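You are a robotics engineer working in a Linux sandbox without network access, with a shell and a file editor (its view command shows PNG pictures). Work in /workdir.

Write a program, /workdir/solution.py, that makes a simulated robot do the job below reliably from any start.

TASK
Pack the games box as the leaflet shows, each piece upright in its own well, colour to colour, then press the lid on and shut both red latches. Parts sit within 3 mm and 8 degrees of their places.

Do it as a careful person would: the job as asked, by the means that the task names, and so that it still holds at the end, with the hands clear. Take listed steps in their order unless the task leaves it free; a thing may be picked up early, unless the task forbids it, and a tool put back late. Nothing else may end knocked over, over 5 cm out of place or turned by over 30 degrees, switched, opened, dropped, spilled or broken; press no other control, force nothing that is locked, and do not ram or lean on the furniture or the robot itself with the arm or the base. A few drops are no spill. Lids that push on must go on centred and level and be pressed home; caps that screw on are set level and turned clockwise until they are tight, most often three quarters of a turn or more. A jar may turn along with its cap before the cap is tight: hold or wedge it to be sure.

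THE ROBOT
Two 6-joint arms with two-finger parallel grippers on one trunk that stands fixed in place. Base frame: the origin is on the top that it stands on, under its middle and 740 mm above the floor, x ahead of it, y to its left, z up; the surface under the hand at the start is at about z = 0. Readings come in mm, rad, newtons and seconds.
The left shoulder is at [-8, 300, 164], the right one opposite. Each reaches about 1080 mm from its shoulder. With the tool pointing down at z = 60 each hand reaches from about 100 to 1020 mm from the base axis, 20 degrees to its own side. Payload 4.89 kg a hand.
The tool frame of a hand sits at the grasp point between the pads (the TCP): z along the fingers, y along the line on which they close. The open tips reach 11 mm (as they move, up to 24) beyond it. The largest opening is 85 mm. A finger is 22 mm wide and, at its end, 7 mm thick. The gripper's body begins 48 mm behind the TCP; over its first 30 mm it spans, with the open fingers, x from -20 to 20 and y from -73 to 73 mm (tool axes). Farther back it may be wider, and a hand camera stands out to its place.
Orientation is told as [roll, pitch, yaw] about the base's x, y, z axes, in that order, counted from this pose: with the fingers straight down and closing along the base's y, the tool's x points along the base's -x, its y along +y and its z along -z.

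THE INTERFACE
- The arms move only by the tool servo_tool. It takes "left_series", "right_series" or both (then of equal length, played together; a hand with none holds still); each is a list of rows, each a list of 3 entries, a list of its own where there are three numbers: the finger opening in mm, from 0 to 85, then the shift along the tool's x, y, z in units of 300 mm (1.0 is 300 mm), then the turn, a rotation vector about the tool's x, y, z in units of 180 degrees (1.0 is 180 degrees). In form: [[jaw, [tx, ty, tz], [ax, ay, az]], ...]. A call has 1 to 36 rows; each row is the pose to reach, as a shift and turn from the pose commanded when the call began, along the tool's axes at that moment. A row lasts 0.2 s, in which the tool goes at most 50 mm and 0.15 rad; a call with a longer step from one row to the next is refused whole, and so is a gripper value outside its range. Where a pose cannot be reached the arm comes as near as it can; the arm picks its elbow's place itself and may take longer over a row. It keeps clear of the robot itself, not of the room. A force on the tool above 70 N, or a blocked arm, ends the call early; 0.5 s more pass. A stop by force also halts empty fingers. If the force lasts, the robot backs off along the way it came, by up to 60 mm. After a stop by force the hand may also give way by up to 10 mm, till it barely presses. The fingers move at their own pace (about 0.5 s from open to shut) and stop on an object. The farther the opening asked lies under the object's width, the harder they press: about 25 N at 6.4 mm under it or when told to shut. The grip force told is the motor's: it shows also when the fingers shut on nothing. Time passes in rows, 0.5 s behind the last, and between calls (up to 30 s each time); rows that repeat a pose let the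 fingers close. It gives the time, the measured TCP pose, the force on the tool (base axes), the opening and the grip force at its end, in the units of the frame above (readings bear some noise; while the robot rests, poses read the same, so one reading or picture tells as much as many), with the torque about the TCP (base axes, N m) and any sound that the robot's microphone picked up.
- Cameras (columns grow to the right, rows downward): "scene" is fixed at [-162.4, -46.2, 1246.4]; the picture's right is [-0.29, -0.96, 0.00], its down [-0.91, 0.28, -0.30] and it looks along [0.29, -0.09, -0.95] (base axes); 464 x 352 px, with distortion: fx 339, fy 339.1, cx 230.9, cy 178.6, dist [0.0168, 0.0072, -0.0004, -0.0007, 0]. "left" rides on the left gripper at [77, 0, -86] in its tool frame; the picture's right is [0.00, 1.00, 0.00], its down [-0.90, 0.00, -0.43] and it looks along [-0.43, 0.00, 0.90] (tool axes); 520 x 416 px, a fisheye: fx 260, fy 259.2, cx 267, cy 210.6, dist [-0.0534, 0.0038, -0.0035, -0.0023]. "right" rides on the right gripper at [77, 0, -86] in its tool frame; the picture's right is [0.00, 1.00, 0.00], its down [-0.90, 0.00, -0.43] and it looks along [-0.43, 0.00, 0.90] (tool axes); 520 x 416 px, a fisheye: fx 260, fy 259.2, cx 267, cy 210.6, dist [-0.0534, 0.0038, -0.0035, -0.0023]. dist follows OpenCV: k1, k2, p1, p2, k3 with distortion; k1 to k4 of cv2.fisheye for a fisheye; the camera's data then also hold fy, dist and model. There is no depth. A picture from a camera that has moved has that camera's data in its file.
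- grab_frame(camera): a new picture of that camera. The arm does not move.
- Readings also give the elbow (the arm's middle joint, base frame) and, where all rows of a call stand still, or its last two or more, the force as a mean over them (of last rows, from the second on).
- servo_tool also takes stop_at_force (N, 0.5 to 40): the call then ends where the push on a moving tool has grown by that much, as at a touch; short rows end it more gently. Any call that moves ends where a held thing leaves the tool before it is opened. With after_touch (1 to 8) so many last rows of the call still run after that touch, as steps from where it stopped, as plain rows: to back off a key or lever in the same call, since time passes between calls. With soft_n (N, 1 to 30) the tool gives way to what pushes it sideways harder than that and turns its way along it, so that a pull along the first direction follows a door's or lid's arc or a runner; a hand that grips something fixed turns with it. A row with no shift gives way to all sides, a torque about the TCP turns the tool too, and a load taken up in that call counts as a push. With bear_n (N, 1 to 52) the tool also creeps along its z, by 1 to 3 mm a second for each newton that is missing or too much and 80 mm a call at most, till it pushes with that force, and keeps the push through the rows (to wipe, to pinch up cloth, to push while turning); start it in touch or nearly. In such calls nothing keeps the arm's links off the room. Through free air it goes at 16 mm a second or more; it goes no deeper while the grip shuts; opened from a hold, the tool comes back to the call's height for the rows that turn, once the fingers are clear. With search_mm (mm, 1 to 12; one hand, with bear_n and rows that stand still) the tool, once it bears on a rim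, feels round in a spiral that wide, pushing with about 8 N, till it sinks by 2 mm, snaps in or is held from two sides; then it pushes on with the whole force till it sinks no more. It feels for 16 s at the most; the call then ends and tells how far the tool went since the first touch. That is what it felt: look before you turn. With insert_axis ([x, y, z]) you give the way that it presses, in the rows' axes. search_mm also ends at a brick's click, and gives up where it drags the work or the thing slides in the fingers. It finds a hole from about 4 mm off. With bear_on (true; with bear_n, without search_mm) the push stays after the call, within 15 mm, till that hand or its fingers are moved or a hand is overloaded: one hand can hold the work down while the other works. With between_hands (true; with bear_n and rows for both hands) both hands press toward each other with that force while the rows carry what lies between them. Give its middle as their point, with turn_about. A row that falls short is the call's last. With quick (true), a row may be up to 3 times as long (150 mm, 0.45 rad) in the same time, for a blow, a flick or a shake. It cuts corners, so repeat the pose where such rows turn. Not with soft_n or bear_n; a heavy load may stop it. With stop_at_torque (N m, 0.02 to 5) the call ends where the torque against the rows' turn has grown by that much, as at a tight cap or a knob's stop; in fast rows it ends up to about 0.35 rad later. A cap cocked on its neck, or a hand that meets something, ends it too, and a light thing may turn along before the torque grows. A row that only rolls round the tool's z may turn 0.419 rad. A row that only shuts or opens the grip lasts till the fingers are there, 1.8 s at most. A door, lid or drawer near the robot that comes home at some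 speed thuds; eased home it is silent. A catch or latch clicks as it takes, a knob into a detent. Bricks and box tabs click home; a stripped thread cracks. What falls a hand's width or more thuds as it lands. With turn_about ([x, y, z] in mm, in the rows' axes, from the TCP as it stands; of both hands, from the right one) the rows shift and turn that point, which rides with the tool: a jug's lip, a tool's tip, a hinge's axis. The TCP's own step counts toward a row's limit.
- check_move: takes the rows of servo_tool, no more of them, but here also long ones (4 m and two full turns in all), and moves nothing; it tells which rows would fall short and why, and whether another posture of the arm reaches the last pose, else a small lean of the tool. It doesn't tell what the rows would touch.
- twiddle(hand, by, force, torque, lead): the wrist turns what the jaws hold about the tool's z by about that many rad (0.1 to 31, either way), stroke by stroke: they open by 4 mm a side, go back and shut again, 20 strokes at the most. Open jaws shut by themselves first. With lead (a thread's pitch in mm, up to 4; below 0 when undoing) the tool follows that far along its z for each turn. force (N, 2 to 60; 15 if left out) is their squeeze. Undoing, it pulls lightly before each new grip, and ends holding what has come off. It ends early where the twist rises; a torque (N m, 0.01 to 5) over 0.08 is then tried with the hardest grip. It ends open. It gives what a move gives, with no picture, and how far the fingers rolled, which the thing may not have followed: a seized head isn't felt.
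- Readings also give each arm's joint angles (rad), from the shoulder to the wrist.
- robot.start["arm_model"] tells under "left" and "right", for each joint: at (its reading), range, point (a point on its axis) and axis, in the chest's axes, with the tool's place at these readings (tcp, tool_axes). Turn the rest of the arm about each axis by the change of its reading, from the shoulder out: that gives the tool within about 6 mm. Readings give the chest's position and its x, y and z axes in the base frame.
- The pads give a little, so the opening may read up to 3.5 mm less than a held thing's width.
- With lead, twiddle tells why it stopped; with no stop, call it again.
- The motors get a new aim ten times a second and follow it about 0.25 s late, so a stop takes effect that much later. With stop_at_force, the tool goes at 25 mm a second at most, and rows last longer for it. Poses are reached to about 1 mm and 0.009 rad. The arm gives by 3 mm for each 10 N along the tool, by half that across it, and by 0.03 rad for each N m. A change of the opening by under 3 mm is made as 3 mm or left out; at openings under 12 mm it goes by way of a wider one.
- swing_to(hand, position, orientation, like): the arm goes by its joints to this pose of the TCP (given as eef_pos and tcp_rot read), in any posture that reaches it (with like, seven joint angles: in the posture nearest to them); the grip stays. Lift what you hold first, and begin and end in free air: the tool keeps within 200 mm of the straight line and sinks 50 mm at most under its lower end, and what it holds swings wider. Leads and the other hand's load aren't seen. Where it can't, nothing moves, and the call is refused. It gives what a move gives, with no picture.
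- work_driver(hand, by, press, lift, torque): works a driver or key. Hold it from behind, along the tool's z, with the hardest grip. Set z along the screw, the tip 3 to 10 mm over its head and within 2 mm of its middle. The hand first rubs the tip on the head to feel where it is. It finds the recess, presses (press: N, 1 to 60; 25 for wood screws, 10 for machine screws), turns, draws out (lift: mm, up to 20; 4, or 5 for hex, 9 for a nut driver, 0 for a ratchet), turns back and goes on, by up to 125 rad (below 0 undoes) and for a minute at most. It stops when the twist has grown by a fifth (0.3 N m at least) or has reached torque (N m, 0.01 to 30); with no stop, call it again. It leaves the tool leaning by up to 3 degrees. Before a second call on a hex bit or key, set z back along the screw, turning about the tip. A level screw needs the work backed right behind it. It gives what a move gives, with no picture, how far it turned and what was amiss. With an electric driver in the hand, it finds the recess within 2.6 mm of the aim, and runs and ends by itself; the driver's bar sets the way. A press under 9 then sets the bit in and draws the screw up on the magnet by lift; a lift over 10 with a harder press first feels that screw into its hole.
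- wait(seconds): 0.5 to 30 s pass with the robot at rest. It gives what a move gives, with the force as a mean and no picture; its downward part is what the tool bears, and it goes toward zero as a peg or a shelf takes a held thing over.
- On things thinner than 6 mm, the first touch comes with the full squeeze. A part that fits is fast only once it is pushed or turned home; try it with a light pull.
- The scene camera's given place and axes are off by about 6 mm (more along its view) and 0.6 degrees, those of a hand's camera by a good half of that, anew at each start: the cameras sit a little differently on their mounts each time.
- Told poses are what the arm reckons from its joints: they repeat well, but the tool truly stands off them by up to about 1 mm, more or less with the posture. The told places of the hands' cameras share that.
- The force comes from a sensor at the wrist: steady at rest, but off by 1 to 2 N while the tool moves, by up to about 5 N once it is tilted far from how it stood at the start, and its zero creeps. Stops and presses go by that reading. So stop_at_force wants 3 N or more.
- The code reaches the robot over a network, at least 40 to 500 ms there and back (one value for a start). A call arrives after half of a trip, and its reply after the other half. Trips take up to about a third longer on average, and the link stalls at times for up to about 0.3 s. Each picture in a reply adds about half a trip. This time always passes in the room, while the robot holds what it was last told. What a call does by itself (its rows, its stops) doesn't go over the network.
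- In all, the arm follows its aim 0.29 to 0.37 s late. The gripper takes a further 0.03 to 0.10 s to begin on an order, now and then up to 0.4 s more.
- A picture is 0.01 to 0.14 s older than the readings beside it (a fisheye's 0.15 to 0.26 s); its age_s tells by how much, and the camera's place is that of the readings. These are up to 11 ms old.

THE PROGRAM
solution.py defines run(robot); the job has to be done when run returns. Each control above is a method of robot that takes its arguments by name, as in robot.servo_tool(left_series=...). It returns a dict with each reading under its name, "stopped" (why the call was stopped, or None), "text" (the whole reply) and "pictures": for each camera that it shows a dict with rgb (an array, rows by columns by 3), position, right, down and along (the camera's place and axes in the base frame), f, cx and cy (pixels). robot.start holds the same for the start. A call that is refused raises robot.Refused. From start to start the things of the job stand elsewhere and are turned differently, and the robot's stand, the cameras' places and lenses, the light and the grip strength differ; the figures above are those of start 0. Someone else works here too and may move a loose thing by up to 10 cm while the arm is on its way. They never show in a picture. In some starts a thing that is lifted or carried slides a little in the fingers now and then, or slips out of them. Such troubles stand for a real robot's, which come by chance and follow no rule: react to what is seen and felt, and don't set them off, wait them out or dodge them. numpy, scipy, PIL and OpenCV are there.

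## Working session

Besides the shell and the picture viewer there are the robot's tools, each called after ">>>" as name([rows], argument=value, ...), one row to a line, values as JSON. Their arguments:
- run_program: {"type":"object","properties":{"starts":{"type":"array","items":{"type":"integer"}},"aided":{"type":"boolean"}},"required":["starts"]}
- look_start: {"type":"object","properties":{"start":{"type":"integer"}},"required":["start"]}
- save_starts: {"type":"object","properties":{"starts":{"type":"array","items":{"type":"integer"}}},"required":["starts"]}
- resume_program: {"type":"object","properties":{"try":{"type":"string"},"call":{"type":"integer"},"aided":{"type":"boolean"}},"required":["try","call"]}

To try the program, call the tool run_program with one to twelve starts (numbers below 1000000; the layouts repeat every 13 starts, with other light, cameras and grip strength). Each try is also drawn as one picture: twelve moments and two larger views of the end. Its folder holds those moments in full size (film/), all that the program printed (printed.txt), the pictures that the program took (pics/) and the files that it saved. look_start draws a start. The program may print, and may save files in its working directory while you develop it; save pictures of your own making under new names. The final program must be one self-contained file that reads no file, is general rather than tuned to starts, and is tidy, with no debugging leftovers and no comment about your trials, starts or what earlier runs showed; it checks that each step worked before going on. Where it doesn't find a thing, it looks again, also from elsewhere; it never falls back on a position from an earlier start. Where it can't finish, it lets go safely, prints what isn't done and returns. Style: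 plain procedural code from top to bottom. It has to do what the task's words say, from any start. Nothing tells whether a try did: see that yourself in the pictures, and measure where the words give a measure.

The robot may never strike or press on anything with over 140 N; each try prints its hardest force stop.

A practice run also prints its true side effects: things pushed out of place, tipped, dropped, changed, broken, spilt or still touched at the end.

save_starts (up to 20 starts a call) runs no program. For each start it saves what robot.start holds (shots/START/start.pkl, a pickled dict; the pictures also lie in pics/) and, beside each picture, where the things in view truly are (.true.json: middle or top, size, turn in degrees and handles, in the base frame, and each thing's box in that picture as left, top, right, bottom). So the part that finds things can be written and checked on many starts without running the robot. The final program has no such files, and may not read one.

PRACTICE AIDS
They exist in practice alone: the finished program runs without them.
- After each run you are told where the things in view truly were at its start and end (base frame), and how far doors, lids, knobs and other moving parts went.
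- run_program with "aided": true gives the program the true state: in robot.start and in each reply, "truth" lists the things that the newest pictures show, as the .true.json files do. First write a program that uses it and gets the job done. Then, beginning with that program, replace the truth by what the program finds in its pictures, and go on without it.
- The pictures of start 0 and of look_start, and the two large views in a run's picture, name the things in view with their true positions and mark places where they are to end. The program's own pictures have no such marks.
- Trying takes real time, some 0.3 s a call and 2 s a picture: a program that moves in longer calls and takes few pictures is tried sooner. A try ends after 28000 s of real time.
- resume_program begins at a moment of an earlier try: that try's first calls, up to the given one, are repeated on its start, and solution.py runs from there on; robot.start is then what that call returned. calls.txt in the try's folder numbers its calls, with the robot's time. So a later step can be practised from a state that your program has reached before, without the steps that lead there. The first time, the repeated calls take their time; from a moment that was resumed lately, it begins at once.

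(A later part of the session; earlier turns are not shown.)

```bash
cd /workdir && cat src/p4_plan.py src/p5_move.py
```

```text
# ---------------------------------------------------------------- clearance and routes

def tip_reach(opening):
    """How far the finger tips stand beyond the grasp point."""
    return np.sqrt(57.15 ** 2 - (opening / 2 - 5.4) ** 2) - 32.5


def hand_balls(opening):
    """Balls [x, y, z, radius] in the tool frame that cover fingers, body and camera."""
    tip, inner = tip_reach(opening), opening / 2
    balls = [[0, 0, -105, 42], [0, 0, -145, 42], [0, 0, -190, 42], [55, 0, -120, 25]]
    for s in (-1, 1):
        balls += [[x, s * (inner + 4), tip - back, 4] for x in (-7, 7) for back in (4, 12, 20, 28)]
        balls += [[x, s * (inner + out), tip - back, radius] for x in (-6, 6)
                  for out, back, radius in ((7, 35, 7), (13, 46, 11), (22, 52, 9))]
        balls += [[0, s * 18, -70, 22], [0, s * 50, -68, 16], [0, s * 50, -88, 19], [82, s * 10, -102, 22]]
    return np.array(balls, float)


def arm_directions(hand, wrists):
    """Heading of the arm's plane for these wrist places, and the unit vectors out and inward."""
    offset = wrists[..., :2] - BASE[hand]
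    swing = np.arcsin(np.minimum(ARM_OFFSET / np.linalg.norm(offset, axis=-1), 1))
    heading = np.arctan2(offset[..., 1], offset[..., 0]) + SIDE[hand] * swing
    c, s, zero = np.cos(heading), np.sin(heading), np.zeros_like(heading)
    return np.degrees(heading), np.stack([c, s, zero], -1), SIDE[hand] * np.stack([s, -c, zero], -1)


def robot_feet():
    """The arms' bases and the camera mast between them."""
    bracket = solid(flat_frame(0, 0, 0, 0), [-12, 0, 80], [68, 22, 36], 10)
    return [*(post(*base, 92, 0, 125) for base in BASE.values()), post(0, 0, 46, 0, 45), post(-10, 0, 28, 0, 500), bracket]


def fixed_solids(hand):
    """The robot's fixed parts, the other arm where it is parked, and what lies beyond the table."""
    other = OTHER[hand]
    outward = about_z(SIDE[other] * PARK_HEADING)
    shoulder = BASE[other] - SIDE[other] * ARM_OFFSET * outward[:2, 1]
    elbow = BASE[other] - 75 * outward[:2, 0]
    return [*robot_feet(), post(*BASE[other], 76, 0, 235), post(*shoulder, 75, 100, 680),
            post(*(shoulder + elbow - BASE[other]), 65, 300, 680), post(*elbow, 80, 480, 680),
            solid(flat_frame(FAR_BOUND, 0, 0, 0), [100, 0, 500], [100, 1500, 600])]


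def margins(hand, poses, opening, solids, load=None):
    """For each pose, the mm to spare towards the ends of the arm's reach, the robot itself and the solids."""
    poses = np.atleast_2d(poses)
    axes = tool_axes(poses)
    tips, palms, wrists = (poses[:, :3] - back * axes[:, :, 2] for back in (0, HAND_LENGTH / 2, HAND_LENGTH))
    _, out, inward = arm_directions(hand, wrists)
    link = SIDE[hand] * np.cross(inward, axes[:, :, 2])
    link /= np.linalg.norm(link, axis=1, keepdims=True)
    joint = wrists - WRIST_LINK * link
    arm = np.stack([wrists, joint, joint - 50 * link, joint - 125 * inward, joint - 175 * inward], 1)
    balls = hand_balls(opening) if load is None else np.vstack([hand_balls(opening), load])
    points = tips[:, None] + np.einsum("nij,kj->nki", axes, balls[:, :3])

    shoulder = np.append(BASE[hand], SHOULDER_HEIGHT)
    span = np.linalg.norm(joint - ARM_OFFSET * inward - shoulder, axis=1)
    roll = np.degrees(np.arccos(np.clip(-(axes[:, :, 0] * link).sum(1), -1, 1)))
    barred = [np.linalg.norm(np.c_[tips - pose[:3], 2 * wrap(poses[:, 3:] - pose[3:])], axis=1) - 30
              for pose in state["barred"][hand]]
    reach = np.min([815 - span, span - 152, np.linalg.norm(wrists[:, :2] - BASE[hand], axis=1) - 160,
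                    5 * (172 - roll), *barred], axis=0)

    def from_shoulder(places, upper_arm):
        away = places - shoulder
        ahead, across = (away * out[:, None]).sum(2), (away * inward[:, None]).sum(2)
        above = away[..., 2].clip(max=0 if upper_arm else None)
        return np.sqrt(ahead ** 2 + above ** 2 + (across - across.clip(0, ARM_OFFSET + 4 + 16 * upper_arm)) ** 2)

    bodies = [from_shoulder(np.stack([tips, palms, joint, arm[:, 3]], 1), False) - [116, 176, 154, 154],
              from_shoulder(points, True) - 64 - balls[:, 3],
              *(np.linalg.norm(np.stack([tips, palms], 1)[..., :2] - base, axis=2) - [131, 145] for base in BASE.values()),
              np.linalg.norm(np.stack([palms, wrists], 1)[..., :2] - MAST, axis=2) - [105, 90]]

    solids = solids + fixed_solids(hand)
    rooms = [distance_to(solids, points) - balls[:, 3], distance_to(solids, arm) - 52, arm[..., 2] - 60,
             (points[..., 2] - balls[:, 3])[:, balls[:, 2] < -50]]
    return np.array([reach, np.hstack(bodies).min(1) + state["daring"], np.hstack(rooms).min(1)])


def clearance(hand, poses, opening, solids, load=None):
    return margins(hand, poses, opening, solids, load).min(0)


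def unwound(hand, poses):
    """The same poses, with the yaw that the wrist reaches without passing its stop."""
    poses = np.array(poses, float)
    heading = arm_directions(hand, poses[..., :3] - HAND_LENGTH * tool_axes(poses)[..., 2])[0]
    poses[..., 3] = heading + wrap(poses[..., 3] - heading)
    return poses


def in_steps(corners, step, turn=7.5):
    """Poses along the straight lines through the corners, in steps no longer than given."""
    poses = []
    for a, b in zip(corners[:-1], corners[1:]):
        count = int(np.ceil(max(np.linalg.norm((b - a)[:3]) / step, np.linalg.norm((b - a)[3:]) / turn, 1)))
        poses += [a + (b - a) * k / count for k in range(1, count + 1)]
    return np.array(poses)


def routes(hand, start, goal, heights):
    """Ways up, across and down again: straight, or round the arm's base at various distances."""
    ends = np.array([start[:2], goal[:2]]) - BASE[hand]
    radii, angles = np.hypot(*ends.T), np.arctan2(ends[:, 1], ends[:, 0])
    count = int(np.ceil(max(np.hypot(np.ptp(radii), radii.max() * np.ptp(angles)) / 36,
                            np.linalg.norm((goal - start)[3:]) / 7.4, 1)))
    t = np.linspace(0, 1, count + 1)
    low, high = sorted([start[2], goal[2]])
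    levels = {max(height, end) for height in heights for end in (low, high)}
    for height in sorted(levels, key=lambda level: abs(level - high)):
        for bulge in (None, 0, 40, -60, 90, -150):
            across = start + t[:, None] * (goal - start)
            across[:, 2] = height
            if bulge is not None:
                radius = np.interp(t, [0, 1], radii) + bulge * np.sin(np.pi * t)
                angle = np.interp(t, [0, 1], angles)
                across[:, :2] = BASE[hand] + radius[:, None] * np.c_[np.cos(angle), np.sin(angle)]
            across = across[int(abs(height - start[2]) < 8):len(across) - (abs(height - goal[2]) < 8)]
            yield in_steps([start, *across, goal], 44)


def best_route(hand, start, goal, opening, solids, load=None, heights=(115, 150, 210, 290, PARK_HEIGHT), keep=18):
    """The first route that is as clear as can be asked for, else the clearest; and its room to the solids."""
    ends = unwound(hand, [start, goal])
    at_ends = margins(hand, ends, opening, solids, load)[:, None]
    best = (-np.inf,)
    for route in routes(hand, *ends, heights):
        poses = in_steps([ends[0], *route], 20)
        room = margins(hand, poses, opening, solids, load)
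        from_ends = np.linalg.norm(poses[:, None, :3] - ends[:, :3], axis=2)
        wanted = np.minimum((at_ends + 0.06 * from_ends).min(2) - 2, [[6], [10], [keep]])
        best = max(best, ((room - wanted).min(), route, room[2].min()), key=lambda option: option[0])
        if best[0] >= 0:
            break
    return best[1:]

# ---------------------------------------------------------------- moving

def measured_frame(hand):
    reading = state["reading"]
    axes = Rotation.from_euler("xyz", reading[hand + "_tcp_rot"]).as_matrix() * [-1, 1, -1]
    return reading[hand + "_eef_pos"] + state["bias"][hand], axes


def measured_pose(hand):
    return unwound(hand, pose_of(measured_frame(hand)))


def measured_width(hand):
    return state["reading"][hand + "_width"]


def measured_force(hand):
    return np.array(state["reading"][hand + "_wrist_force"], float)


def rows_for(hand, poses):
    place, axes = measured_frame(hand)
    shifts = (poses[:, :3] - place) @ axes / 300
    turns = Rotation.from_matrix(axes.T @ tool_axes(poses)).as_rotvec() / np.pi
    return [[state["jaw"][hand], shift.tolist(), turn.tolist()] for shift, turn in zip(shifts, turns)]


def note_fall():
    """The held thing has left the fingers; it has to be looked for from here on."""
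    name, frame = state["held"], frame_of(state["held"])
    state["things"][name] = flat_frame(*frame[0][:2], min(frame[0][2], 0 if name in PIECES else 58), yaw_of(frame))
    state["upset"].add(name)
    state["held"] = None
    raise Setback(f"the {name} slipped out of the fingers")


def play(robot, hand, poses, checked=True, **options):
    """Run through the poses, one a row. Returns why the robot stopped early, or None."""
    poses = np.atleast_2d(poses)
    while len(poses):
        too_far = np.abs(poses[:36, 3:] - poses[0, 3:]).sum(1) > 165
        count = np.argmax(too_far) if too_far.any() else 36
        series = {hand + "_series": rows_for(hand, poses[:count])}
        short = checked and re.search(r"fall short: row (\d+)", robot.check_move(**series)["text"])
        if short:
            state["barred"][hand].append(poses[int(short[1]) - 1])
            raise OutOfReach(f"the {hand} arm cannot go that way")
        state["reading"] = robot.servo_tool(**series, **options)
        stopped = state["reading"]["stopped"]
        if state["held"] and ("left the tool" in (stopped or "") or measured_width(hand) < 6):
            note_fall()
        if stopped:
            return stopped
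        poses = poses[count:]
    return None


def slide(robot, hand, goal, step=30, **options):
    """Go straight to a pose nearby."""
    start = measured_pose(hand)
    goal = np.array(goal, float)
    goal[3] = start[3] + wrap(goal[3] - start[3])
    return play(robot, hand, in_steps([start, goal], step), **options)


def settle(robot, hand, goal, tolerance=0.35, tries=4):
    """Creep up on a pose: the joints stick a little, so one move seldom lands exactly."""
    for _ in range(tries):
        miss = measured_pose(hand) - goal
        if np.hypot(miss[0], miss[1]) < tolerance and abs(miss[2]) < 1 and abs(wrap(miss[3])) < 0.6:
            return
        slide(robot, hand, goal, checked=False)


def set_jaw(robot, hand, opening):
    state["jaw"][hand] = float(opening)
    still = [state["jaw"][hand], [0, 0, 0], [0, 0, 0]]
    state["reading"] = robot.servo_tool(**{hand + "_series": [still, still]})


def travel(robot, hand, goal, opening=None, **route_options):
    """Go to a pose by a clear route, with what the hand carries."""
    if opening is not None:
        state["jaw"][hand] = float(opening)
    width = max(state["jaw"][hand], measured_width(hand))
    start, solids, load = measured_pose(hand), obstacles(), carried_balls()
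    route, room = best_route(hand, start, goal, width, solids, load, **route_options)
    if room < min(margins(hand, start, width, solids, load)[2, 0], 0) - 6:
        raise Setback("no clear route")
    stopped = play(robot, hand, np.vstack([route, route[-1]]))
    if stopped or np.linalg.norm(measured_pose(hand)[:3] - goal[:3]) > 6:
        raise Setback(f"the {hand} hand did not arrive: {stopped}")


def sweep_pose(hand, heading):
    """The drawn-in pose of an arm that points this far to its own side."""
    place = about_z(SIDE[hand] * heading) @ [PARK_RADIUS, -SIDE[hand] * ARM_OFFSET, 0]
    return hand_pose(*(place[:2] + BASE[hand]), PARK_HEIGHT, SIDE[hand] * heading)


def heading_of(hand):
    """How far an arm points to its own side."""
    return wrap(SIDE[hand] * arm_directions(hand, measured_pose(hand)[:3])[0] - 60) + 60


def sweep(robot, headings):
    """Swing drawn-in arms round their bases. Returns why the robot stopped early, or None."""
    poses = {hand: [sweep_pose(hand, step) for step in np.linspace(heading_of(hand), heading, 28)]
             for hand, heading in headings.items()}
    state["reading"] = robot.servo_tool(**{hand + "_series": rows_for(hand, np.array(poses[hand])) for hand in poses})
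    return state["reading"]["stopped"]


def use_hand(robot, hand):
    """Only one arm is over the table at a time; the other waits behind its base."""
    if state["hand"] == hand:
        return
    other = OTHER[hand]
    travel(robot, other, sweep_pose(other, max(heading_of(other), READY_HEADING)))
    if state["hand"] is None:
        sweep(robot, {other: PARK_HEADING})
    elif sweep(robot, {other: PARK_HEADING, hand: READY_HEADING}):
        sweep(robot, {other: READY_HEADING, hand: PARK_HEADING})
        raise Setback("the arms could not change places")
    state["hand"] = hand
```

```bash
cd /workdir && cat src/p6_hold.py
```

```text
# ---------------------------------------------------------------- looking about

def viewpoints(hand, place, height, yaws, aside=0, back=0):
    """The clear poses, for these yaws, from which the camera looks down on a place."""
    poses = np.array([hand_pose(*(place + about_z(yaw) @ [0.25 * height - back, aside, 0])[:2], height, yaw) for yaw in yaws])
    return poses[clearance(hand, poses, 70, obstacles()) > 10]


def hand_for(name):
    """The hand that reaches farthest round a thing."""
    yaws = np.arange(0, 360, 30)
    return max(SIDE, key=lambda hand: len(viewpoints(hand, frame_of(name)[0], 135, yaws)) + 2 * (hand == state["hand"]))


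def look_over(robot, hand, name):
    """Look at the whole of the box, or of what is in or on it, with its length across the picture."""
    yaw = yaw_of(frame_of(name))
    poses = np.vstack([viewpoints(hand, frame_of(name)[0], 180, yaws) for yaws in ([yaw - 90, yaw + 90], [yaw, yaw + 180])])
    if not len(poses):
        raise Setback(f"no clear view of the {name}")
    travel(robot, hand, min(poses[:2], key=lambda pose: abs(unwound(hand, pose)[3] - measured_pose(hand)[3])
                            + abs(wrap(pose[3] - yaw - 90, 180)) * 9), opening=max(state["jaw"][hand], 60))
    return look(robot, hand)


def survey_views(robot, hand):
    use_hand(robot, hand)
    for x, y, yaw in SURVEY[hand]:
        travel(robot, hand, hand_pose(x, y, SURVEY_HEIGHT, yaw, 15), heights=[SURVEY_HEIGHT])
        yield look(robot, hand)


def search(robot, name):
    """Look for a thing round its last known place, then all over the table."""
    hand, views = state["hand"], []
    if name in state["things"]:
        for pose in viewpoints(hand, frame_of(name)[0], 220, measured_pose(hand)[3] + np.array([0, 120, -120])):
            travel(robot, hand, pose, opening=70)
            views.append(look(robot, hand))
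            if find(name, views):
                return
    for hand in (hand, OTHER[hand]):
        use_hand(robot, hand)
        stops = np.array([hand_pose(x, y, 200, yaw, 10) for x, y in SEARCH_PLACES for yaw in (0, 90, -90, 180)])
        rooms = np.where(stops[:, 1] * SIDE[hand] < 200, clearance(hand, stops, state["jaw"][hand], obstacles()), 0)
        for choices, room in zip(stops.reshape(-1, 4, 6), rooms.reshape(-1, 4)):
            if room.max() > 15:
                travel(robot, hand, choices[np.argmax(room > 15)])
                views.append(look(robot, hand))
                if find(name, views[-2:]):
                    return
    raise Setback(f"the {name} is nowhere to be seen")


def examine(robot, name):
    """Find a thing that may have fallen or been moved, and learn from several sides how it lies."""
    search(robot, name)
    hand = hand_for(name)
    bring_in(robot, hand)
    middle, stands = middle_of(name, frame_of(name)), {}
    for height in (130, 100, 70) if name in PIECES else (190,):
        poses = viewpoints(hand, middle, height, np.arange(0, 360, 15), back=50)
        for pose in poses:
            if name not in PIECES or open_line(middle + [0, 0, 8], to_base(tool_frame(pose), CAMERA_PLACE), obstacles(name)):
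                stands[pose[3]] = unwound(hand, pose)
    stands = sorted(stands.values(), key=lambda pose: pose[3])
    if len(stands) < 2:
        raise Setback(f"no clear view of the {name}")
    views = []
    for index in np.unique((np.arange(0.5, 4) * len(stands) / 4).astype(int)):
        travel(robot, hand, stands[index], opening=70)
        views.append(look(robot, hand))
    if not find_fallen(name, views, within=45):
        raise Setback(f"it is not clear how the {name} lies")


def observe(robot, hand, name):
    """Get an exact frame of the insert, box or lid, wherever it now is. Returns the view."""
    for _ in range(3):
        bring_in(robot, hand)
        believed = frame_of(name)
        view = look_over(robot, hand, name)
        if not seen_again(view, name):
            search(robot, name)
        elif gap_between(believed, frame_of(name)) < 15:
            state["upset"].discard(name)
            return view
    raise Setback(f"the {name} could not be measured")


def bring_in(robot, hand):
    """Put a hand to work; the first time, learn how its camera sits from views of the insert."""
    use_hand(robot, hand)
    if hand in state["calibrated"]:
        return
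    insert = frame_of("insert")
    yaws = arm_directions(hand, insert[0])[0] + np.arange(-120, 121, 20)
    around = viewpoints(hand, insert[0], 135, yaws)
    if len(around) < 4:
        raise Setback(f"the {hand} hand cannot look at the insert")
    sides = [viewpoints(hand, insert[0], 135, [around[len(around) // 2][3]], aside) for aside in (-40, 40)]
    views = []
    for pose in np.vstack([around[0], *sides, around[-1]]):
        travel(robot, hand, pose, opening=70)
        views.append(look(robot, hand))
    mount, insert, support = mount_from(views, insert)
    if support < 0.55 or np.linalg.norm(mount[:3]) > 25:
        search(robot, "insert")
        raise Setback(f"the {hand} camera's views of the insert disagree")
    state["mount"][hand], state["things"]["insert"] = mount, insert
    state["calibrated"].add(hand)


# ---------------------------------------------------------------- taking and setting down

def alike_frames(name, frame):
    """The frames in which a thing fills the same place."""
    return [turned(frame, turn) for turn in range(0, 360, SYMMETRY.get(kind_of(name), 15))]


def width_across(name, axis):
    """How wide a thing is between fingers that close along one of its own axes."""
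    if axis == 2 or axis == 0 and name == "cards":
        return 2 * half_sizes(name)[axis]
    return GRIPS[kind_of(name)][0]


def width_in(name, grip):
    return width_across(name, np.abs(grip[1][1]).argmax())


def grips_from_above(name):
    """The ways to take a thing from its top: (pose, width, what speaks against it)."""
    _, tips, leeway = GRIPS[kind_of(name)]
    for turn in range(0, 360, 90 if name == "cards" else SYMMETRY.get(kind_of(name), 15)):
        frame = compose(frame_of(name), flat_frame(0, 0, 0, turn))
        by_ends = name == "cards" and turn % 180 > 0
        width = width_across(name, 0 if by_ends else 1)
        for offset in {(5 if by_ends else leeway) * share for share in (0, -0.4, 0.4, -1, 1)}:
            for lean in (0, 12, 22, 30, -12, -22) if name in PIECES else [0]:
                sine, cosine = np.sin(np.radians(lean)), np.cos(np.radians(lean))
                height = tips + tip_reach(width) * cosine + 11 * abs(sine)
                ahead = offset + (height - SIZES[kind_of(name)][2] + 6) * sine / cosine
                pose = pose_of(compose(frame, tool_frame(hand_pose(ahead, 0, height, 0, lean))))
                yield pose, width, 0.5 * abs(lean) + 6 * abs(offset) / max(leeway, 1) + 6 * by_ends


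def grips_on_fallen(name):
    """The ways to take a piece that is not on its foot: near one end, a pad's corner close to the table."""
    frame, half = frame_of(name), half_sizes(name)
    inverted = tilt_of(frame) > 135
    depth = min(GRIPS[kind_of(name)][0] / 2, half[1]) - 1.5
    for axis in np.nonzero(np.abs(frame[1][2]) < 0.3)[0]:
        width = width_across(name, axis)
        point = to_base(frame, [0, 0, half[2] if axis == 2 else 7 if inverted else 2 * half[2] - 7])
        for side in (1, -1):
            yaw = np.degrees(np.arctan2(-side * frame[1][0, axis], side * frame[1][1, axis]))
            for lean in (0, 12, -12, -22, -30, -38, -45, 45, 52, 60, 68):
                lying = lean - 90 * np.sign(lean) if inverted and abs(lean) > 20 else lean
                aside = -6 * np.clip(lying / 30, -1, 1)
                reach = (depth - (11 - abs(aside)) * abs(np.sin(np.radians(lying)))) / np.cos(np.radians(lying))
                pose = hand_pose(0, 0, 0, yaw, lean)
                pose[:3] = point - tool_axes(pose) @ [aside, 0, tip_reach(width) - min(reach, 11)]
                yield pose, width, 6 * (axis == 2) + 0.1 * abs(wrap(lean, 90))


def grips_on(name):
    """The ways to take a thing, as rows: pose, opening beforehand, and what speaks against it."""
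    fallen = name in PIECES and tilt_of(frame_of(name)) > 1
    return np.array([[*pose, width + spare, drawback + SPARE - spare] for spare in (SPARE, RELEASE)
                     for pose, width, drawback in (grips_on_fallen(name) if fallen else grips_from_above(name))]).reshape(-1, 8)


def room_above(hand, poses, opening, solids, load=None):
    """The room at each pose and on the way down to it."""
    return np.min([clearance(hand, shifted(poses, z=up), opening, solids, load) for up in (0, 20, HOVER)], axis=0)


def best_goal(hand, name, grip, goals):
    """Of the goals for a thing held so, the one with most room and the best view: (merit, goal)."""
    poses = np.array([pose_for(goal, grip) for goal in goals])
    possible = np.nonzero((np.abs(poses[:, 4] - 12) < 62) & (np.abs(poses[:, 5]) < 15))[0]
    if not len(possible):
        return -np.inf, goals[0]
    poses = poses[possible]
    load = moved_balls(grip, balls_of(name)) if name not in PIECES else None
    solids = obstacles(name) if name in PIECES else obstacles(name, "box", "insert", *state["packed"])
    room = room_above(hand, poses, width_in(name, grip) + RELEASE, solids, load)
    cameras = poses[:, :3] + tool_axes(poses) @ CAMERA_PLACE
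    merit = np.minimum(room, 7) - 0.02 * np.linalg.norm((cameras - frame_of("box")[0])[:, :2], axis=1)
    merit -= 0.01 * np.abs(wrap(poses[:, 3] - pose_for(frame_of(name), grip)[3]))
    merit[room < 1.5] = -np.inf
    return merit.max(), goals[possible[merit.argmax()]]


def best_grip(name, goals):
    """The hand, pose and opening for taking a thing that leave most room, here and at one of its goals."""
    grips = grips_on(name)
    solids = [part for part in obstacles(name, *(["box"] if name == "lid" else []))
              if distance_to([part], frame_of(name)[0][None])[0] < 350]
    options = []
    for hand in SIDE:
        stretch = 0.04 * max(np.linalg.norm(frame_of(name)[0][:2] - BASE[hand]) - 600, 0)
        for opening in set(grips[:, 6]):
            poses, drawbacks = grips[grips[:, 6] == opening, :6], grips[grips[:, 6] == opening, 7]
            room = room_above(hand, poses, opening, solids)
            turns = np.abs(unwound(hand, poses)[:, 3] - measured_pose(hand)[3])
            merits = np.minimum(2 * room, 12 + room / 2).clip(max=18) - drawbacks - stretch
            merits -= 0.015 * turns if hand == state["hand"] else 7
            options += [(merit, hand, pose, opening) for merit, pose in zip(merits[room > 1.5], poses[room > 1.5])]
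    best = (-np.inf,)
    for merit, hand, pose, opening in sorted(options, key=lambda option: -option[0])[:400]:
        if merit + 6 < best[0]:
            break
        merit += best_goal(hand, name, relative(tool_frame(pose), frame_of(name)), goals)[0]
        if merit > best[0]:
            best = (merit, hand, pose, opening)
    return best[1:]


def plan_grip(name, goals):
    """The best grip; if there is none, the arm may come nearer to the robot's body, as far as the robot allows."""
    while not (plan := best_grip(name, goals)):
        if state["daring"] >= 30:
            raise Setback(f"no room to take the {name}")
        state["daring"] += 10
    return plan


def lower(robot, hand, pose, last, force=3.0):
    """Go down to a pose, exactly over it for the last mm and up to a touch. Returns the height left."""
    if not slide(robot, hand, shifted(pose, z=last), step=5, stop_at_force=force + 2):
        settle(robot, hand, shifted(pose, z=last))
        slide(robot, hand, shifted(pose, z=-3), step=1.2, stop_at_force=force)
    return measured_pose(hand)[2] - pose[2]


def ease_in(robot, hand, pose, last, force):
    """Lower the held thing into its place; if it catches on the rim, feel for the way in. Returns the height left."""
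    height = lower(robot, hand, pose, last, force / 2)
    if height > 1.5:
        slide(robot, hand, shifted(pose, z=-1), step=1.2, stop_at_force=force)
    if measured_pose(hand)[2] - pose[2] > 1.5:
        state["reading"] = robot.servo_tool(**{hand + "_series": [[0, [0, 0, 0], [0, 0, 0]]] * 3}, bear_n=force, search_mm=4,
                                            insert_axis=(measured_frame(hand)[1].T @ [0, 0, -1]).tolist())
    return measured_pose(hand)[2] - pose[2]


def rise(robot, hand, height):
    slide(robot, hand, shifted(measured_pose(hand), z=height), step=15, checked=False)


def holds(hand, name, grip):
    return abs(measured_width(hand) - width_in(name, grip) + 0.5) < 3


def lift_out(robot, hand, height):
    """Raise the held thing; if it stands under or against something, draw it aside first."""
    name = state["held"]
    pose, frame = measured_pose(hand), state["things"][name]
    balls = moved_balls(frame, balls_of(name))
    shifts = np.array([about_z(angle) @ [distance, 0, 0] for distance in (0, 5, 10, 15, 20) for angle in range(0, 360, 30)])
    rising = balls[:, :3] + shifts[:, None, None] + np.arange(0, 61, 10)[:, None, None] * [0, 0, 1]
    room = np.minimum((distance_to(obstacles() + robot_feet(), rising) - balls[:, 3]).min((1, 2)),
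                      room_above(hand, pose + np.pad(shifts, ((0, 0), (0, 3))), measured_width(hand), obstacles()))
    on_table = tilt_of(frame) < 1 and frame[0][2] < 3
    wanted = 3 if name in PIECES else 12 if on_table else -np.inf
    shift = shifts[np.argmax(np.minimum(room, wanted) - 0.1 * np.linalg.norm(shifts, axis=1))]
    if shift.any():
        slide(robot, hand, shifted(pose, *shift[:2], 0.7), step=4)
    if on_table or name in PIECES:
        state["origins"][name] = (frame[0] + shift, frame[1])
    rise(robot, hand, height)


def take(robot, name, goals):
    """Look at a thing from just above and shut the fingers on it. Returns the hand."""
    hover = 100 if name == "lid" else HOVER
    hand, pose, opening = plan_grip(name, goals)
    for _ in range(5):
        bring_in(robot, hand)
        travel(robot, hand, shifted(pose, z=hover), opening)
        view = look(robot, hand)
        if name not in state["upset"] and not seen_again(view, name):
            state["upset"].add(name)
            raise Setback(f"the {name} is not to be seen in its place")
        for other in PIECES.keys() - {name, *state["packed"], *state["upset"]}:
            if gap_between(frame_of(other), frame_of(name)) < 150:
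                seen_again(view, other)
        aimed_hand, aimed = hand, pose
        hand, pose, opening = plan_grip(name, goals)
        if hand == aimed_hand and np.linalg.norm([*(pose - aimed)[:3], *wrap(pose - aimed)[3:]]) < 12:
            break
    else:
        raise Setback(f"the {name} does not stay in one place")
    state["upset"].add(name)
    state["jaw"][hand] = float(opening)
    slide(robot, hand, shifted(pose, z=hover))
    if slide(robot, hand, pose, step=5, stop_at_force=5):
        if measured_pose(hand)[2] > pose[2] + 3:
            raise Setback(f"the fingers met something over the {name}")
        pose[2] = measured_pose(hand)[2] + 1
    settle(robot, hand, pose)
    if np.linalg.norm(measured_pose(hand)[:3] - pose[:3]) > 2.5:
        raise Setback(f"the fingers did not get round the {name}")
    set_jaw(robot, hand, 0)
    place, axes = relative(measured_frame(hand), frame_of(name))[0], relative(tool_frame(pose), frame_of(name))[1]
    place[1] = -(half_sizes(name)[2] * axes[1, 2])
    if not holds(hand, name, (place, axes)):
        set_jaw(robot, hand, opening)
        raise Setback(f"the fingers missed the {name}")
    state.update(held=name, grip=(place, axes))
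    return hand


def release(robot, hand, frame, height=HOVER):
    """Let go of the thing, which now rests in this frame, and go up from it."""
    name = state["held"]
    set_jaw(robot, hand, width_in(name, state["grip"]) + RELEASE)
    state["things"][name], state["held"] = frame, None
    rise(robot, hand, height)


def set_down(robot, hand, goal):
    """Carry the held thing to a goal in the open, and leave it there."""
    pose = pose_for(goal, state["grip"])
    if gap_between(frame_of(state["held"]), goal) > 5 or np.abs(wrap(pose - measured_pose(hand))[3:]).max() > 3:
        travel(robot, hand, shifted(pose, z=30))
    lower(robot, hand, pose, 12)
    release(robot, hand, goal)


def let_go(robot):
    """After a setback: put back what the hand still holds, and lift the hand clear."""
    hand = state["hand"]
    if hand is None:
        return
    state["reading"] = robot.wait(seconds=1)
    if state["held"]:
        set_down(robot, hand, state["origins"].get(state["held"]) or frame_of(state["held"]))
    rise(robot, hand, max(150 - measured_pose(hand)[2], 0))


def free_places(name):
    """A few places on the table, well within reach, with most room around them."""
    places = np.mgrid[180:520:20, -360:380:20, 0:1].reshape(3, -1).T.astype(float)
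    room = distance_to(obstacles(name) + robot_feet(), places + [0, 0, 20])
    merit = np.minimum(room, 130) - 0.05 * np.linalg.norm(places - frame_of(name)[0], axis=1)
    chosen = []
    for place in places[room > 45][np.argsort(-merit[room > 45])]:
        if len(chosen) < 3 and all(np.linalg.norm(place - other) > 70 for other in chosen):
            chosen.append(place)
    return chosen


def stand_up(robot, name):
    """Bring a piece that may have fallen back onto its foot, a quarter turn at a time."""
    for _ in range(5):
        examine(robot, name)
        if tilt_of(frame_of(name)) < 1:
            return
        choices = [[frame for place in free_places(name) for frame in resting_frames(name, place, tilt, 30)]
                   for tilt in (0, 90, 180)]
        goals = next((goals for goals in choices if best_grip(name, goals)), sum(choices, []))
        hand = take(robot, name, goals)
        lift_out(robot, hand, 20)
        set_down(robot, hand, best_goal(hand, name, state["grip"], goals)[1])
    raise Setback(f"the {name} does not stay on its foot")
```

```bash
cd /workdir && cat src/p7_job.py dev.py inj.py vt.py
```

```text
# ---------------------------------------------------------------- the job

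def find_everything(robot):
    views = []
    for hand in ("left", "right"):
        own = list(survey_views(robot, hand))
        state["table"][hand] = table_colour(own)
        views += own
    for name in ("leaflet", "ball", "lid", "box", "insert", "cards", *list(PIECES)[:-1]):
        find(name, views)
    for name in ("leaflet", "lid", "box", "insert", *PIECES):
        if name not in state["things"]:
            search(robot, name)


def grip_seen(robot, hand):
    """Look whether the held thing has slid in the fingers, and correct the grip. Returns the view."""
    view, name, tool = look(robot, hand), state["held"], measured_frame(hand)
    if not holds(hand, name, state["grip"]):
        raise Setback(f"the {name} is no longer held properly")
    if name not in PIECES:
        fits = [fit([view], name, frame_of(name), (15, 2, 10, 1, 20, 2), tool[1], reaches) for reaches in ((5, 3, 2), (16, 10, 5, 3, 2))]
        frame, support, _ = max(fits, key=lambda result: result[1])
        if support > 0.5:
            state["grip"] = relative(tool, frame)
    return view


def pack_insert(robot):
    if "insert" in state["upset"]:
        examine(robot, "insert")
    hand = hand_for("insert")
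    bring_in(robot, hand)
    view = observe(robot, hand, "box")
    if label_end(view) > 0:
        state["things"]["box"] = turned(frame_of("box"), 180)
    goal = compose(frame_of("box"), flat_frame(0, 0, BOX_FLOOR, 0))
    hand = take(robot, "insert", [goal])
    lift_out(robot, hand, 30)
    travel(robot, hand, shifted(pose_for(goal, state["grip"]), z=75))
    grip_seen(robot, hand)
    pose = pose_for(goal, state["grip"])
    slide(robot, hand, shifted(pose, z=70))
    if lower(robot, hand, pose, 12, force=4) > 3:
        raise Setback("the insert does not go down into the box")
    release(robot, hand, goal)
    view = observe(robot, hand, "insert")
    if not seen_again(view, "box") or gap_between(frame_of("box"), frame_of("insert")) > 3:
        raise Setback("the insert is not in the middle of the box")
    state["box_under_insert"] = relative(frame_of("insert"), frame_of("box"))


def sits_in_well(view, name):
    frame, support, _ = fit([view], name, well_frame(name), (6, 6, 0, 0, 0, 0), reaches=(3, 2))
    return support > 0.4 and gap_between(frame, well_frame(name)) < 2.5


def fills_well(view, name):
    """Whether a piece's colour shows all the way up from its well."""
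    radius, _, height, _ = SIZES[kind_of(name)]
    levels = {"pawn": (12, 34), "shaker": (20, 30)}.get(kind_of(name), [height])
    rings = [to_base(well_frame(name), disc(min(0.5 * radius, 5), level)) for level in levels]
    colours = colours_at(view, pixels(view, np.array(rings)))
    if name == "shaker":
        return np.median(colours.mean(2)) < 0.2
    return likeness(colours, PIECES[name][1]).mean(1).min() > 0.4


def note_packed(name):
    state["packed"].append(name)
    state["upset"].discard(name)


def note_astray(name):
    state["things"][name] = well_frame(name)
    state["packed"].remove(name)
    state["upset"].add(name)


def pack_piece(robot, name):
    if name in state["upset"]:
        stand_up(robot, name)
        if gap_between(frame_of(name), well_frame(name)) < 2.5 and frame_of(name)[0][2] < well_frame(name)[0][2] + 3:
            note_packed(name)
            return
    hand = take(robot, name, alike_frames(name, well_frame(name)))
    lift_out(robot, hand, 20)
    turn = relative(well_frame(name), best_goal(hand, name, state["grip"], alike_frames(name, well_frame(name)))[1])
    travel(robot, hand, shifted(pose_for(compose(well_frame(name), turn), state["grip"]), z=HOVER + 10))
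    view = grip_seen(robot, hand)
    if not seen_again(view, "insert"):
        raise Setback("the insert is not to be seen")
    state["things"]["box"] = compose(frame_of("insert"), state["box_under_insert"])
    pose = pose_for(compose(well_frame(name), turn), state["grip"])
    slide(robot, hand, shifted(pose, z=HOVER))
    if ease_in(robot, hand, pose, WELL_DEPTH + 3, force=6) > 7:
        raise Setback(f"the {name} does not go into its well")
    release(robot, hand, well_frame(name), HOVER + 10)
    note_packed(name)
    view = look(robot, hand)
    if not (seen_again(view, "insert") and sits_in_well(view, name)):
        note_astray(name)
        raise Setback(f"the {name} does not stand in its well")


def pack_pieces(robot):
    for name in PIECES:
        attempt(robot, pack_piece, name)


def check_contents(robot):
    """Look over the packed insert with each camera, and pack whatever is not in its well."""
    views = [observe(robot, hand, "insert") for hand in (OTHER[state["hand"]], state["hand"])]
    state["things"]["box"] = compose(frame_of("insert"), state["box_under_insert"])
    for name in PIECES:
        if name in state["packed"] and not any(fills_well(view, name) for view in views):
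            note_astray(name)
    for name in PIECES:
        if name not in state["packed"]:
            pack_piece(robot, name)


def put_lid_on(robot):
    seat = flat_frame(0, 0, LID_SEAT, 0)
    if "lid" in state["upset"]:
        examine(robot, "lid")
    if frame_of("lid")[0][2] < 3:
        observe(robot, plan_grip("lid", alike_frames("lid", compose(frame_of("box"), seat)))[0], "box")
    goals = alike_frames("lid", compose(frame_of("box"), seat))
    hand = take(robot, "lid", goals)
    lift_out(robot, hand, 15)
    goal = best_goal(hand, "lid", state["grip"], goals)[1]
    travel(robot, hand, shifted(pose_for(goal, state["grip"]), z=38), heights=(0, 140, 170, 210), keep=12)
    grip_seen(robot, hand)
    pose = pose_for(goal, state["grip"])
    if ease_in(robot, hand, pose, 20, force=12) > 4:
        raise Setback("the lid does not go down onto the box")
    release(robot, hand, goal, 30)
    state["origins"]["lid"] = None
    state["upset"].discard("lid")


def roomiest(hand, place, yaw):
    """The better of the two opposite poses for pressing on the covered box with shut fingers."""
    poses = np.array([hand_pose(*place, yaw + turn) for turn in (0, 180)])
    room = room_above(hand, poses, 0, obstacles("lid", "box", "insert", *PIECES))
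    return poses[np.argmax(np.minimum(room, 20) - 0.01 * np.abs(unwound(hand, poses)[:, 3] - measured_pose(hand)[3]))]


def press_lid(robot):
    hand, lid = state["hand"], frame_of("lid")
    pose = roomiest(hand, to_base(lid, [0, 0, STRAP_HEIGHT + tip_reach(0)]), yaw_of(lid))
    travel(robot, hand, shifted(pose, z=20), opening=0, heights=[0, 150])
    slide(robot, hand, shifted(pose, z=-12), step=1.5, stop_at_force=22)
    height = measured_pose(hand)[2] - pose[2]
    rise(robot, hand, 40)
    if height > 1.5:
        raise Setback("the lid is not home")
    state["box_home"] = frame_of("box")


def latch_stroke(box, end, aside, yaw):
    """The poses in which a finger's edge scoops a latch up and round, and pushes it home."""
    hinge = latch_frame(box, end, 0)
    return np.array([hand_pose(*to_base(hinge, [out + 11, aside, up + 24]), yaw_of(hinge) + yaw) for out, up in LATCH_PATH])


def plan_latch(box, end):
    """The best way to work one latch of a box that stands so: (room, hand, poses)."""
    solids = obstacles("box", "lid", "insert", *PIECES)
    options = []
    for hand in SIDE:
        for aside in (0, -20, 20):
            for yaw in (0, 180):
                poses = latch_stroke(box, end, aside, yaw)
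                room = clearance(hand, np.vstack([shifted(poses[0], z=70), poses[::3]]), 20, solids).min()
                options.append((min(room, 12) - 0.1 * abs(aside) - 3 * (hand != state["hand"]), room, hand, poses))
    return max(options, key=lambda option: option[0])[1:]


def box_under_lid():
    return compose(frame_of("lid"), flat_frame(0, 0, -LID_SEAT, 0))


def drag_box(robot, shift):
    """Slide the covered box over the table by its lid's strap."""
    lid = frame_of("lid")
    goal = (lid[0] + shift, lid[1])
    hand = take(robot, "lid", [goal])
    slide(robot, hand, shifted(measured_pose(hand), *shift), step=4, stop_at_force=15)
    release(robot, hand, frame_of("lid"))
    state["things"]["box"] = box_under_lid()


def make_room(robot, end):
    """Move the box by the least that lets a hand at a latch, and if possible at both."""
    box = frame_of("box")
    solids = obstacles("box", "lid", "insert", *PIECES) + robot_feet()
    shifts = [about_z(angle) @ [distance, 0, 0] for distance in range(10, 81, 10) for angle in range(0, 360, 45)]
    for ends in ((-1, 1), [end]):
        for shift in shifts:
            there = (box[0] + shift, box[1])
            balls = moved_balls(there, balls_of("box"))
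            if (distance_to(solids, balls[:, :3]) > balls[:, 3]).all() and all(plan_latch(there, e)[0] > 7 for e in ends):
                drag_box(robot, shift)
                return
    raise Setback("there is no room at the latches")


def latch_state(view, end):
    """Whether a latch is shut, raised or open, by how far its red hook reaches in over the lid."""
    reach = np.arange(-24, 4, 0.25)
    patch = np.stack(np.broadcast_arrays(reach, np.arange(-30, 31, 3)[:, None], HOOK_HEIGHT), -1)
    colours = colours_at(view, pixels(view, to_base(latch_frame(frame_of("box"), end, 0), patch))).mean(0)
    redness = colours @ [1, -0.5, -0.5]
    redness -= redness[:12].mean()
    edge = reach[np.argmax(redness > max(0.5 * redness.max(), 0.08))] if redness.max() > 0.08 else 0
    return "shut" if edge < -13.9 else "raised" if edge < -7.5 else "open"


def raise_latch(robot, hand, poses):
    bring_in(robot, hand)
    travel(robot, hand, shifted(poses[0], z=70), opening=20)
    if slide(robot, hand, poses[0], step=5, stop_at_force=6):
        raise Setback("the fingers met something beside the latch")
    play(robot, hand, poses[1:], stop_at_force=8)
    slide(robot, hand, poses[-3])
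    rise(robot, hand, 25)


def snap_latch(robot, end):
    """Bear on a raised latch's hook and roll it over its catch; a level push would only shove the box."""
    hand, hinge = state["hand"], latch_frame(frame_of("box"), end, 0)
    pose = roomiest(hand, to_base(hinge, [-0.5, 0, HOOK_HEIGHT + 5 + tip_reach(0)]), yaw_of(hinge))
    travel(robot, hand, shifted(pose, z=15), opening=0, heights=[0, 150])
    settle(robot, hand, pose)
    play(robot, hand, [shifted(pose, *(-inward * hinge[1][:, 0])) for inward in [0] * 6 + [1, 2, 3, 4, 5, 5.5, 5.5]], bear_n=8)
    rise(robot, hand, 30)


def shut_latches(robot):
    for _ in range(8):
        view = observe(robot, state["hand"], "lid")
        state["things"]["box"] = box_under_lid()
        ends = {latch_state(view, end): end for end in (1, -1)}
        if "raised" in ends:
            snap_latch(robot, ends["raised"])
        elif "open" in ends:
            room, hand, poses = plan_latch(frame_of("box"), ends["open"])
            if room < 4:
                make_room(robot, ends["open"])
            else:
                raise_latch(robot, hand, poses)
        else:
            return
    raise Setback("a latch is still open")


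def return_box(robot):
    """Slide the box back if it had to be moved for its latches."""
    for _ in range(3):
        shift = (state["box_home"][0] - frame_of("box")[0]) * [1, 1, 0]
        if np.linalg.norm(shift) < 20:
            return
        drag_box(robot, shift)
        shut_latches(robot)
    raise Setback("the box is not back in its place")


def attempt(robot, step, *details):
    """Do a step, with a few more goes if it meets a setback. Tells whether it worked."""
    goes, state["daring"] = GOES, 0
    while goes > 0:
        try:
            if goes < GOES or state["held"]:
                let_go(robot)
            step(robot, *details)
            return True
        except (Setback, robot.Refused) as trouble:
            print("Setback:", trouble)
            goes -= 0.25 if isinstance(trouble, OutOfReach) else 1
    return False


def run(robot):
    state.update(reading=robot.start, hand=None, held=None, things={}, origins={}, packed=[], upset=set(),
                 table={}, calibrated=set(), jaw=dict.fromkeys(SIDE, 85.0), pictures=dict.fromkeys(SIDE, 0),
                 barred={hand: [] for hand in SIDE}, bias={hand: np.zeros(3) for hand in SIDE},
                 mount={hand: np.zeros(6) for hand in SIDE})
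    steps = [("finding the things", find_everything), ("the insert", pack_insert), ("the pieces", pack_pieces),
             ("the check of the pieces", check_contents), ("the lid", put_lid_on), ("pressing the lid home", press_lid),
             ("the latches", shut_latches), ("sliding the box back", return_box)]
    while steps and attempt(robot, steps[0][1]):
        steps.pop(0)
    attempt(robot, let_go)
    if steps:
        print("Not done:", ", ".join([name for name in PIECES if name not in state["packed"]] + [step[0] for step in steps]))
    else:
        print("The box is packed, its lid is on and both latches are shut.")


# ======== development tail
import pickle as _pk, traceback as _tb, time as _time
np.set_printoptions(suppress=True,precision=1,linewidth=200)
_N=[0]; _T=[]
def _log(*a):
    with open('log.txt','a') as f: _print('%5.0f'%state['reading']['clock'],*a,file=f)
_print=print
def print(*a):
    _print(*a); _log(*a,'L%d C%d'%(_N[0]-1,_C[0]))
def _fs(f): return '(%.1f,%.1f,%.1f,%.1f)'%(*f[0],yaw_of(f))
_look=look
def look(robot,hand):
    import sys
    v=_look(robot,hand); tag=sys._getframe(1).f_code.co_name+'<'+sys._getframe(2).f_code.co_name
    st={k:x for k,x in state.items() if k!='reading'}; st['reading']={k:x for k,x in state['reading'].items() if k!='pictures'}
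    _pk.dump(dict(view=dict(v,rgb=v['rgb'].astype(np.uint8)),state=st,tag=tag,truth=_T[-1] if _T else None,calls=_C[0]),open('look%03d.pkl'%_N[0],'wb')); _N[0]+=1
    return v
_C=[0]
class _R:
    def __init__(s,r): s.r=r; s.Refused=r.Refused; s.start=r.start
    def __getattr__(s,k):
        def f(**kw):
            _C[0]+=1; o=getattr(s.r,k)(**kw)
            if o.get('truth') and k=='grab_frame': _T.append(o['truth'])
            if k=='check_move' and 'fall short: row' in o['text']: _log('      short',o['text'][o['text'].index('fall short'):][:160],'at',measured_pose(state['hand'] or 'left'))
            if o.get('heard'): _log('      heard',o['heard'],'call',_C[0])
            if o.get('stopped') and 'changed by as much' not in o['stopped']: _log('      stopped',o['stopped'][:150],'call',_C[0])
            if 'search_mm' in kw: _log('      search:',[l for l in o['text'].split('\n') if 'touch' in l or 'search' in l or 'felt' in l][:1])
            return o
        return f
def _wrap(name,fmt):
    f=globals()[name]
    def g(*a,**k):
        r=f(*a,**k); s=fmt(r,*a,**k)
        if s: _log(name,s)
        return r
    globals()[name]=g
_wrap('examine',lambda r,robot,n:'%s %s tilt %.0f L%d C%d'%(n,middle_of(n,frame_of(n)),tilt_of(frame_of(n)),_N[0]-1,_C[0]))
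_wrap('mount_from',lambda r,*a:'%s %s q%.2f'%(r[0][:3],np.degrees(r[0][3:]).round(2).tolist(),r[2]))
_wrap('take',lambda r,robot,name,*a:'%s %s %s w%.1f dx%.1f L%d C%d'%(name,r,measured_pose(r),measured_width(r),state['grip'][0][0],_N[0]-1,_C[0]))
_wrap('lower',lambda r,robot,hand,pose,*a,**k:'%.1f at %s miss %s L%d'%(r,pose,(measured_pose(hand)-pose)[:2],_N[0]-1))
_wrap('latch_state',lambda r,v,e:'%d %s L%d C%d'%(e,r,_N[0]-1,_C[0]))
_wrap('press_lid',lambda r,*a:'C%d'%_C[0])
_wrap('snap_latch',lambda r,robot,e:'%d C%d'%(e,_C[0]))
_wrap('search',lambda r,robot,n:'%s %s L%d'%(n,_fs(frame_of(n)),_N[0]-1))
_wrap('drag_box',lambda r,robot,s:'%s'%s)
_wrap('find_everything',lambda r,*a:' '.join('%s(%.0f,%.0f)'%(n.replace(' pawn','P').replace(' tub','T'),*f[0][:2]) for n,f in state['things'].items()))
_run=run
def run(robot):
    t=_time.process_time()
    try: _run(_R(robot))
    except Exception: print(_tb.format_exc()[-900:])
    print('cpu %.0f looks %d calls %d'%(_time.process_time()-t,_N[0],_C[0]))
_rng=[None]; _done=set(); _P=0.55
_travel=travel
def travel(robot,hand,goal,opening=None,**k):
    import sys
    name=state['held']
    if _rng[0] is None: _rng[0]=np.random.default_rng(int(robot.start['pictures']['scene']['rgb'].sum())+_SEED)
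    r=_rng[0]
    if name and name not in _done and sys._getframe(1).f_code.co_name!='set_down':
        _done.add(name)
        if r.random()<_PS.get(name,_P):
            width=max(state["jaw"][hand], measured_width(hand))
            route,_=best_route(hand,measured_pose(hand),goal,width,obstacles(),carried_balls(),**k)
            n=min(r.integers(0,len(route)),32); route=np.vstack([route,[route[-1]]*3])[:n+3]
            rows=rows_for(hand,route)
            for row in rows[n:]: row[0]=min(width+20,85.)
            state['jaw'][hand]=min(width+20,85.)
            state['reading']=robot.servo_tool(**{hand+'_series':rows})
            _log('   INJECT',name,'row',n,'of',len(route),measured_pose(hand))
            note_fall()
    _travel(robot,hand,goal,opening,**k)
def truly(name):
    c=middle_of(name,frame_of(name))
    T=[t for TT in _T[-3:] for t in TT if t['name']=={'die':'die','tub':'counter tub','pawn':'pawn','shaker':'dice shaker','timer':'sand timer','cards':'card pack','lid':'games box lid','insert':'wooden insert'}[kind_of(name)]]
    if not T: return
    t=min(T,key=lambda t:np.linalg.norm(np.array(t['centre'])-c))
    _log('      TRUE',t['centre'],'tilt',t['tilt'],'yaw',t['yaw'],'err',c-t['centre'])
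_ex=examine
def examine(robot,name):
    _ex(robot,name); truly(name)
_sd=set_down
def set_down(robot,hand,goal):
    _log('   set_down',state['held'],'tilt %.0f'%tilt_of(goal),pose_for(goal,state['grip'])); _sd(robot,hand,goal)
_SEED=0; _PS={'insert':0,'lid':0}
import pickle,time,sys,glob
exec(''.join(open(f).read() for f in sorted(glob.glob('/workdir/src/p[1-9]_*.py'))))
from cam import sheet
np.set_printoptions(suppress=True,precision=2,linewidth=200)
def fresh():
    state.clear(); state.update(hand='right', held=None, things={}, packed=[], table={}, calibrated=set(),barred={h:[] for h in SIDE},upset=set(),daring=0,origins={},jaw=dict.fromkeys(SIDE, 85.0), pictures=dict.fromkeys(SIDE, 0),bias={hand: np.zeros(3) for hand in SIDE}, mount={hand: np.zeros(6) for hand in SIDE})
def mkview(sh):
    pic=sh['pic']; b=hand_balls(sh['width']); b[:,:3]=to_base((sh['p'],sh['R']),b[:,:3])
    return dict(pic,rgb=pic['rgb'].astype(np.float32),axes=np.array([pic['right'],pic['down'],pic['along']]),hand=sh['hand'],balls=b,tag=sh['tag'],truth=sh['truth'],tool=(sh['p'],sh['R']))
def load(S):
    fresh(); V=[mkview(s) for s in S]
    for h in SIDE:
        vs=[v for v in V if v['hand']==h and v['tag']=='survey'] or [v for v in V if v['hand']==h]
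        if vs: state['table'][h]=table_colour(vs)
    return V
def getlook(run,i):
    d=pickle.load(open(glob.glob(f'/workdir/runs/{run}*')[0]+'/look%03d.pkl'%i,'rb')); fresh(); state.update(d["state"])
    return dict(d['view'],rgb=d['view']['rgb'].astype(np.float32),tag=d['tag'],truth=d['truth'],calls=d['calls'])
def nlooks(run): return len(glob.glob(glob.glob(f'/workdir/runs/{run}*')[0]+'/look*.pkl'))
def rgb(v,g=1.2): return np.clip(v['rgb']*g,0,255).astype(np.uint8)
def draw(view,name,frame,sc=3,edges=None,pad=14,im=None):
    if edges is None: edges=find_edges(view,name,frame,2)
    u=pixels(view,to_base(frame,edges[0]))
    big=cv2.resize(np.clip(view['rgb']*1.3,0,255).astype(np.uint8),None,fx=sc,fy=sc,interpolation=cv2.INTER_CUBIC)
    m=edge_misses(view,frame,edges)
    for p,w,e,pl in zip(u,edges[3],m,edges[2]):
        c=(0,255,0) if (w>.2 and abs(e)<.8) else ((255,255,0) if w>.2 else (255,0,255))
        cv2.circle(big,tuple(np.round(((p+.5)*sc-.5)*16).astype(int)),12 if sc>2 else 8,c,-1,cv2.LINE_AA,4)
    if not len(u): return big
    a=np.maximum((u.min(0)-pad)*sc,0).astype(int); b=((u.max(0)+pad)*sc).astype(int)
    return big[a[1]:b[1],a[0]:b[0]]
TN={'insert':'wooden insert','box':'games box','lid':'games box lid','leaflet':'games box leaflet','ball':'tennis ball','die':'die','tub':'counter tub','pawn':'pawn','shaker':'dice shaker','timer':'sand timer','cards':'card pack'}
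```

```bash
cd /workdir && ls runs | tail -20; cat runs/040_start28/log.txt | cut -c1-220 | head -40; cat t22.py; nproc
```

```text
031_start36
032_start36
033_start36
034_start26
035_start26
035_start27
035_start31
035_start32
035_start33
035_start34
035_start36
035_start37
036_start27
037_start26
038_start26
039_start26
040_start28
040_start29
040_start32
040_start36
   50 find_everything leaflet(480,136) ball(356,-418) lid(287,463) box(252,160) insert(554,-198) cards(401,92) first die(387,205) second die(1,-245) purpleT(386,-16) orangeT(184,-73) blueP(57,58) greenP(234,-179) yellowP
  101 mount_from [ 1.5  3.4 -5.7] [-0.41, 0.48, -0.06] q0.89
  116 Setback: the insert is not to be seen in its place L11 C54
  512 Setback: the insert is nowhere to be seen L26 C121
  939 Setback: the insert is nowhere to be seen L40 C184
 1355 Setback: the insert is nowhere to be seen L55 C249
 1778 Setback: the insert is nowhere to be seen L69 C312
 2205 Setback: the insert is nowhere to be seen L84 C377
 2238 Not done: first die, second die, purple tub, orange tub, blue pawn, green pawn, yellow pawn, red pawn, shaker, timer, cards, the insert, the pieces, the check of the pieces, the lid, pressing the lid home, the latc
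 2238 cpu 2374 looks 85 calls 379 L84 C379
from vt import *
run=sys.argv[1]; ims=[]
for i in map(int,sys.argv[2:]):
    v=getlook(run,i); ims.append(rgb(v))
    print(i,v['tag'],v['hand'],measured_pose(v['hand']),measured_width(v['hand']))
    for t in v['truth'] or []:
        if 'box' in t['name'] and 'leaf' not in t['name']: print('    ',t['name'],np.array(t.get('centre')),t.get('yaw'),t.get('tilt'))
sheet(ims,min(len(ims),3),'v/a.png')
2
```

```bash
cd /workdir && python t22.py 040_start28 10 11 12 13 14 15
```

```text
10 look_over<observe right [204.59 158.67 179.7  179.79  -0.     0.11] 70.0
     games box [255. 159.  29.] -90.0 0
     games box lid [292. 464.  10.] -178.0 0
     games box right latch [255.   7.  32.] None None
     games box left latch [256. 312.  32.] None None
11 take<g right [ 558.94 -198.02   87.02  160.03   -0.11    0.29] 27.2
     games box [255. 159.  29.] -90.0 0
     games box lid [292. 464.  10.] -178.0 0
12 search<g right [ 506.55 -179.91  219.55  159.91   -0.23   -0.17] 70.0
     games box [255. 159.  29.] -90.0 0
     games box lid [292. 464.  10.] -178.0 0
13 search<g right [ 568.22 -252.92  220.36  -79.93   -0.     -0.11] 70.0
     games box [255. 159.  29.] -90.0 0
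     games box lid [292. 464.  10.] -178.0 0
14 search<g right [ 601.34 -163.31  219.46   39.94   -0.11   -0.4 ] 70.0
     games box [255. 159.  29.] -90.0 0
     games box lid [292. 464.  10.] -178.0 0
15 search<g right [349.28 -99.63 200.76  -0.23  10.03  -0.11] 70.0
     games box [255. 159.  29.] -90.0 0
     games box lid [292. 464.  10.] -178.0 0
     games box right latch [255.   7.  32.] None None
```

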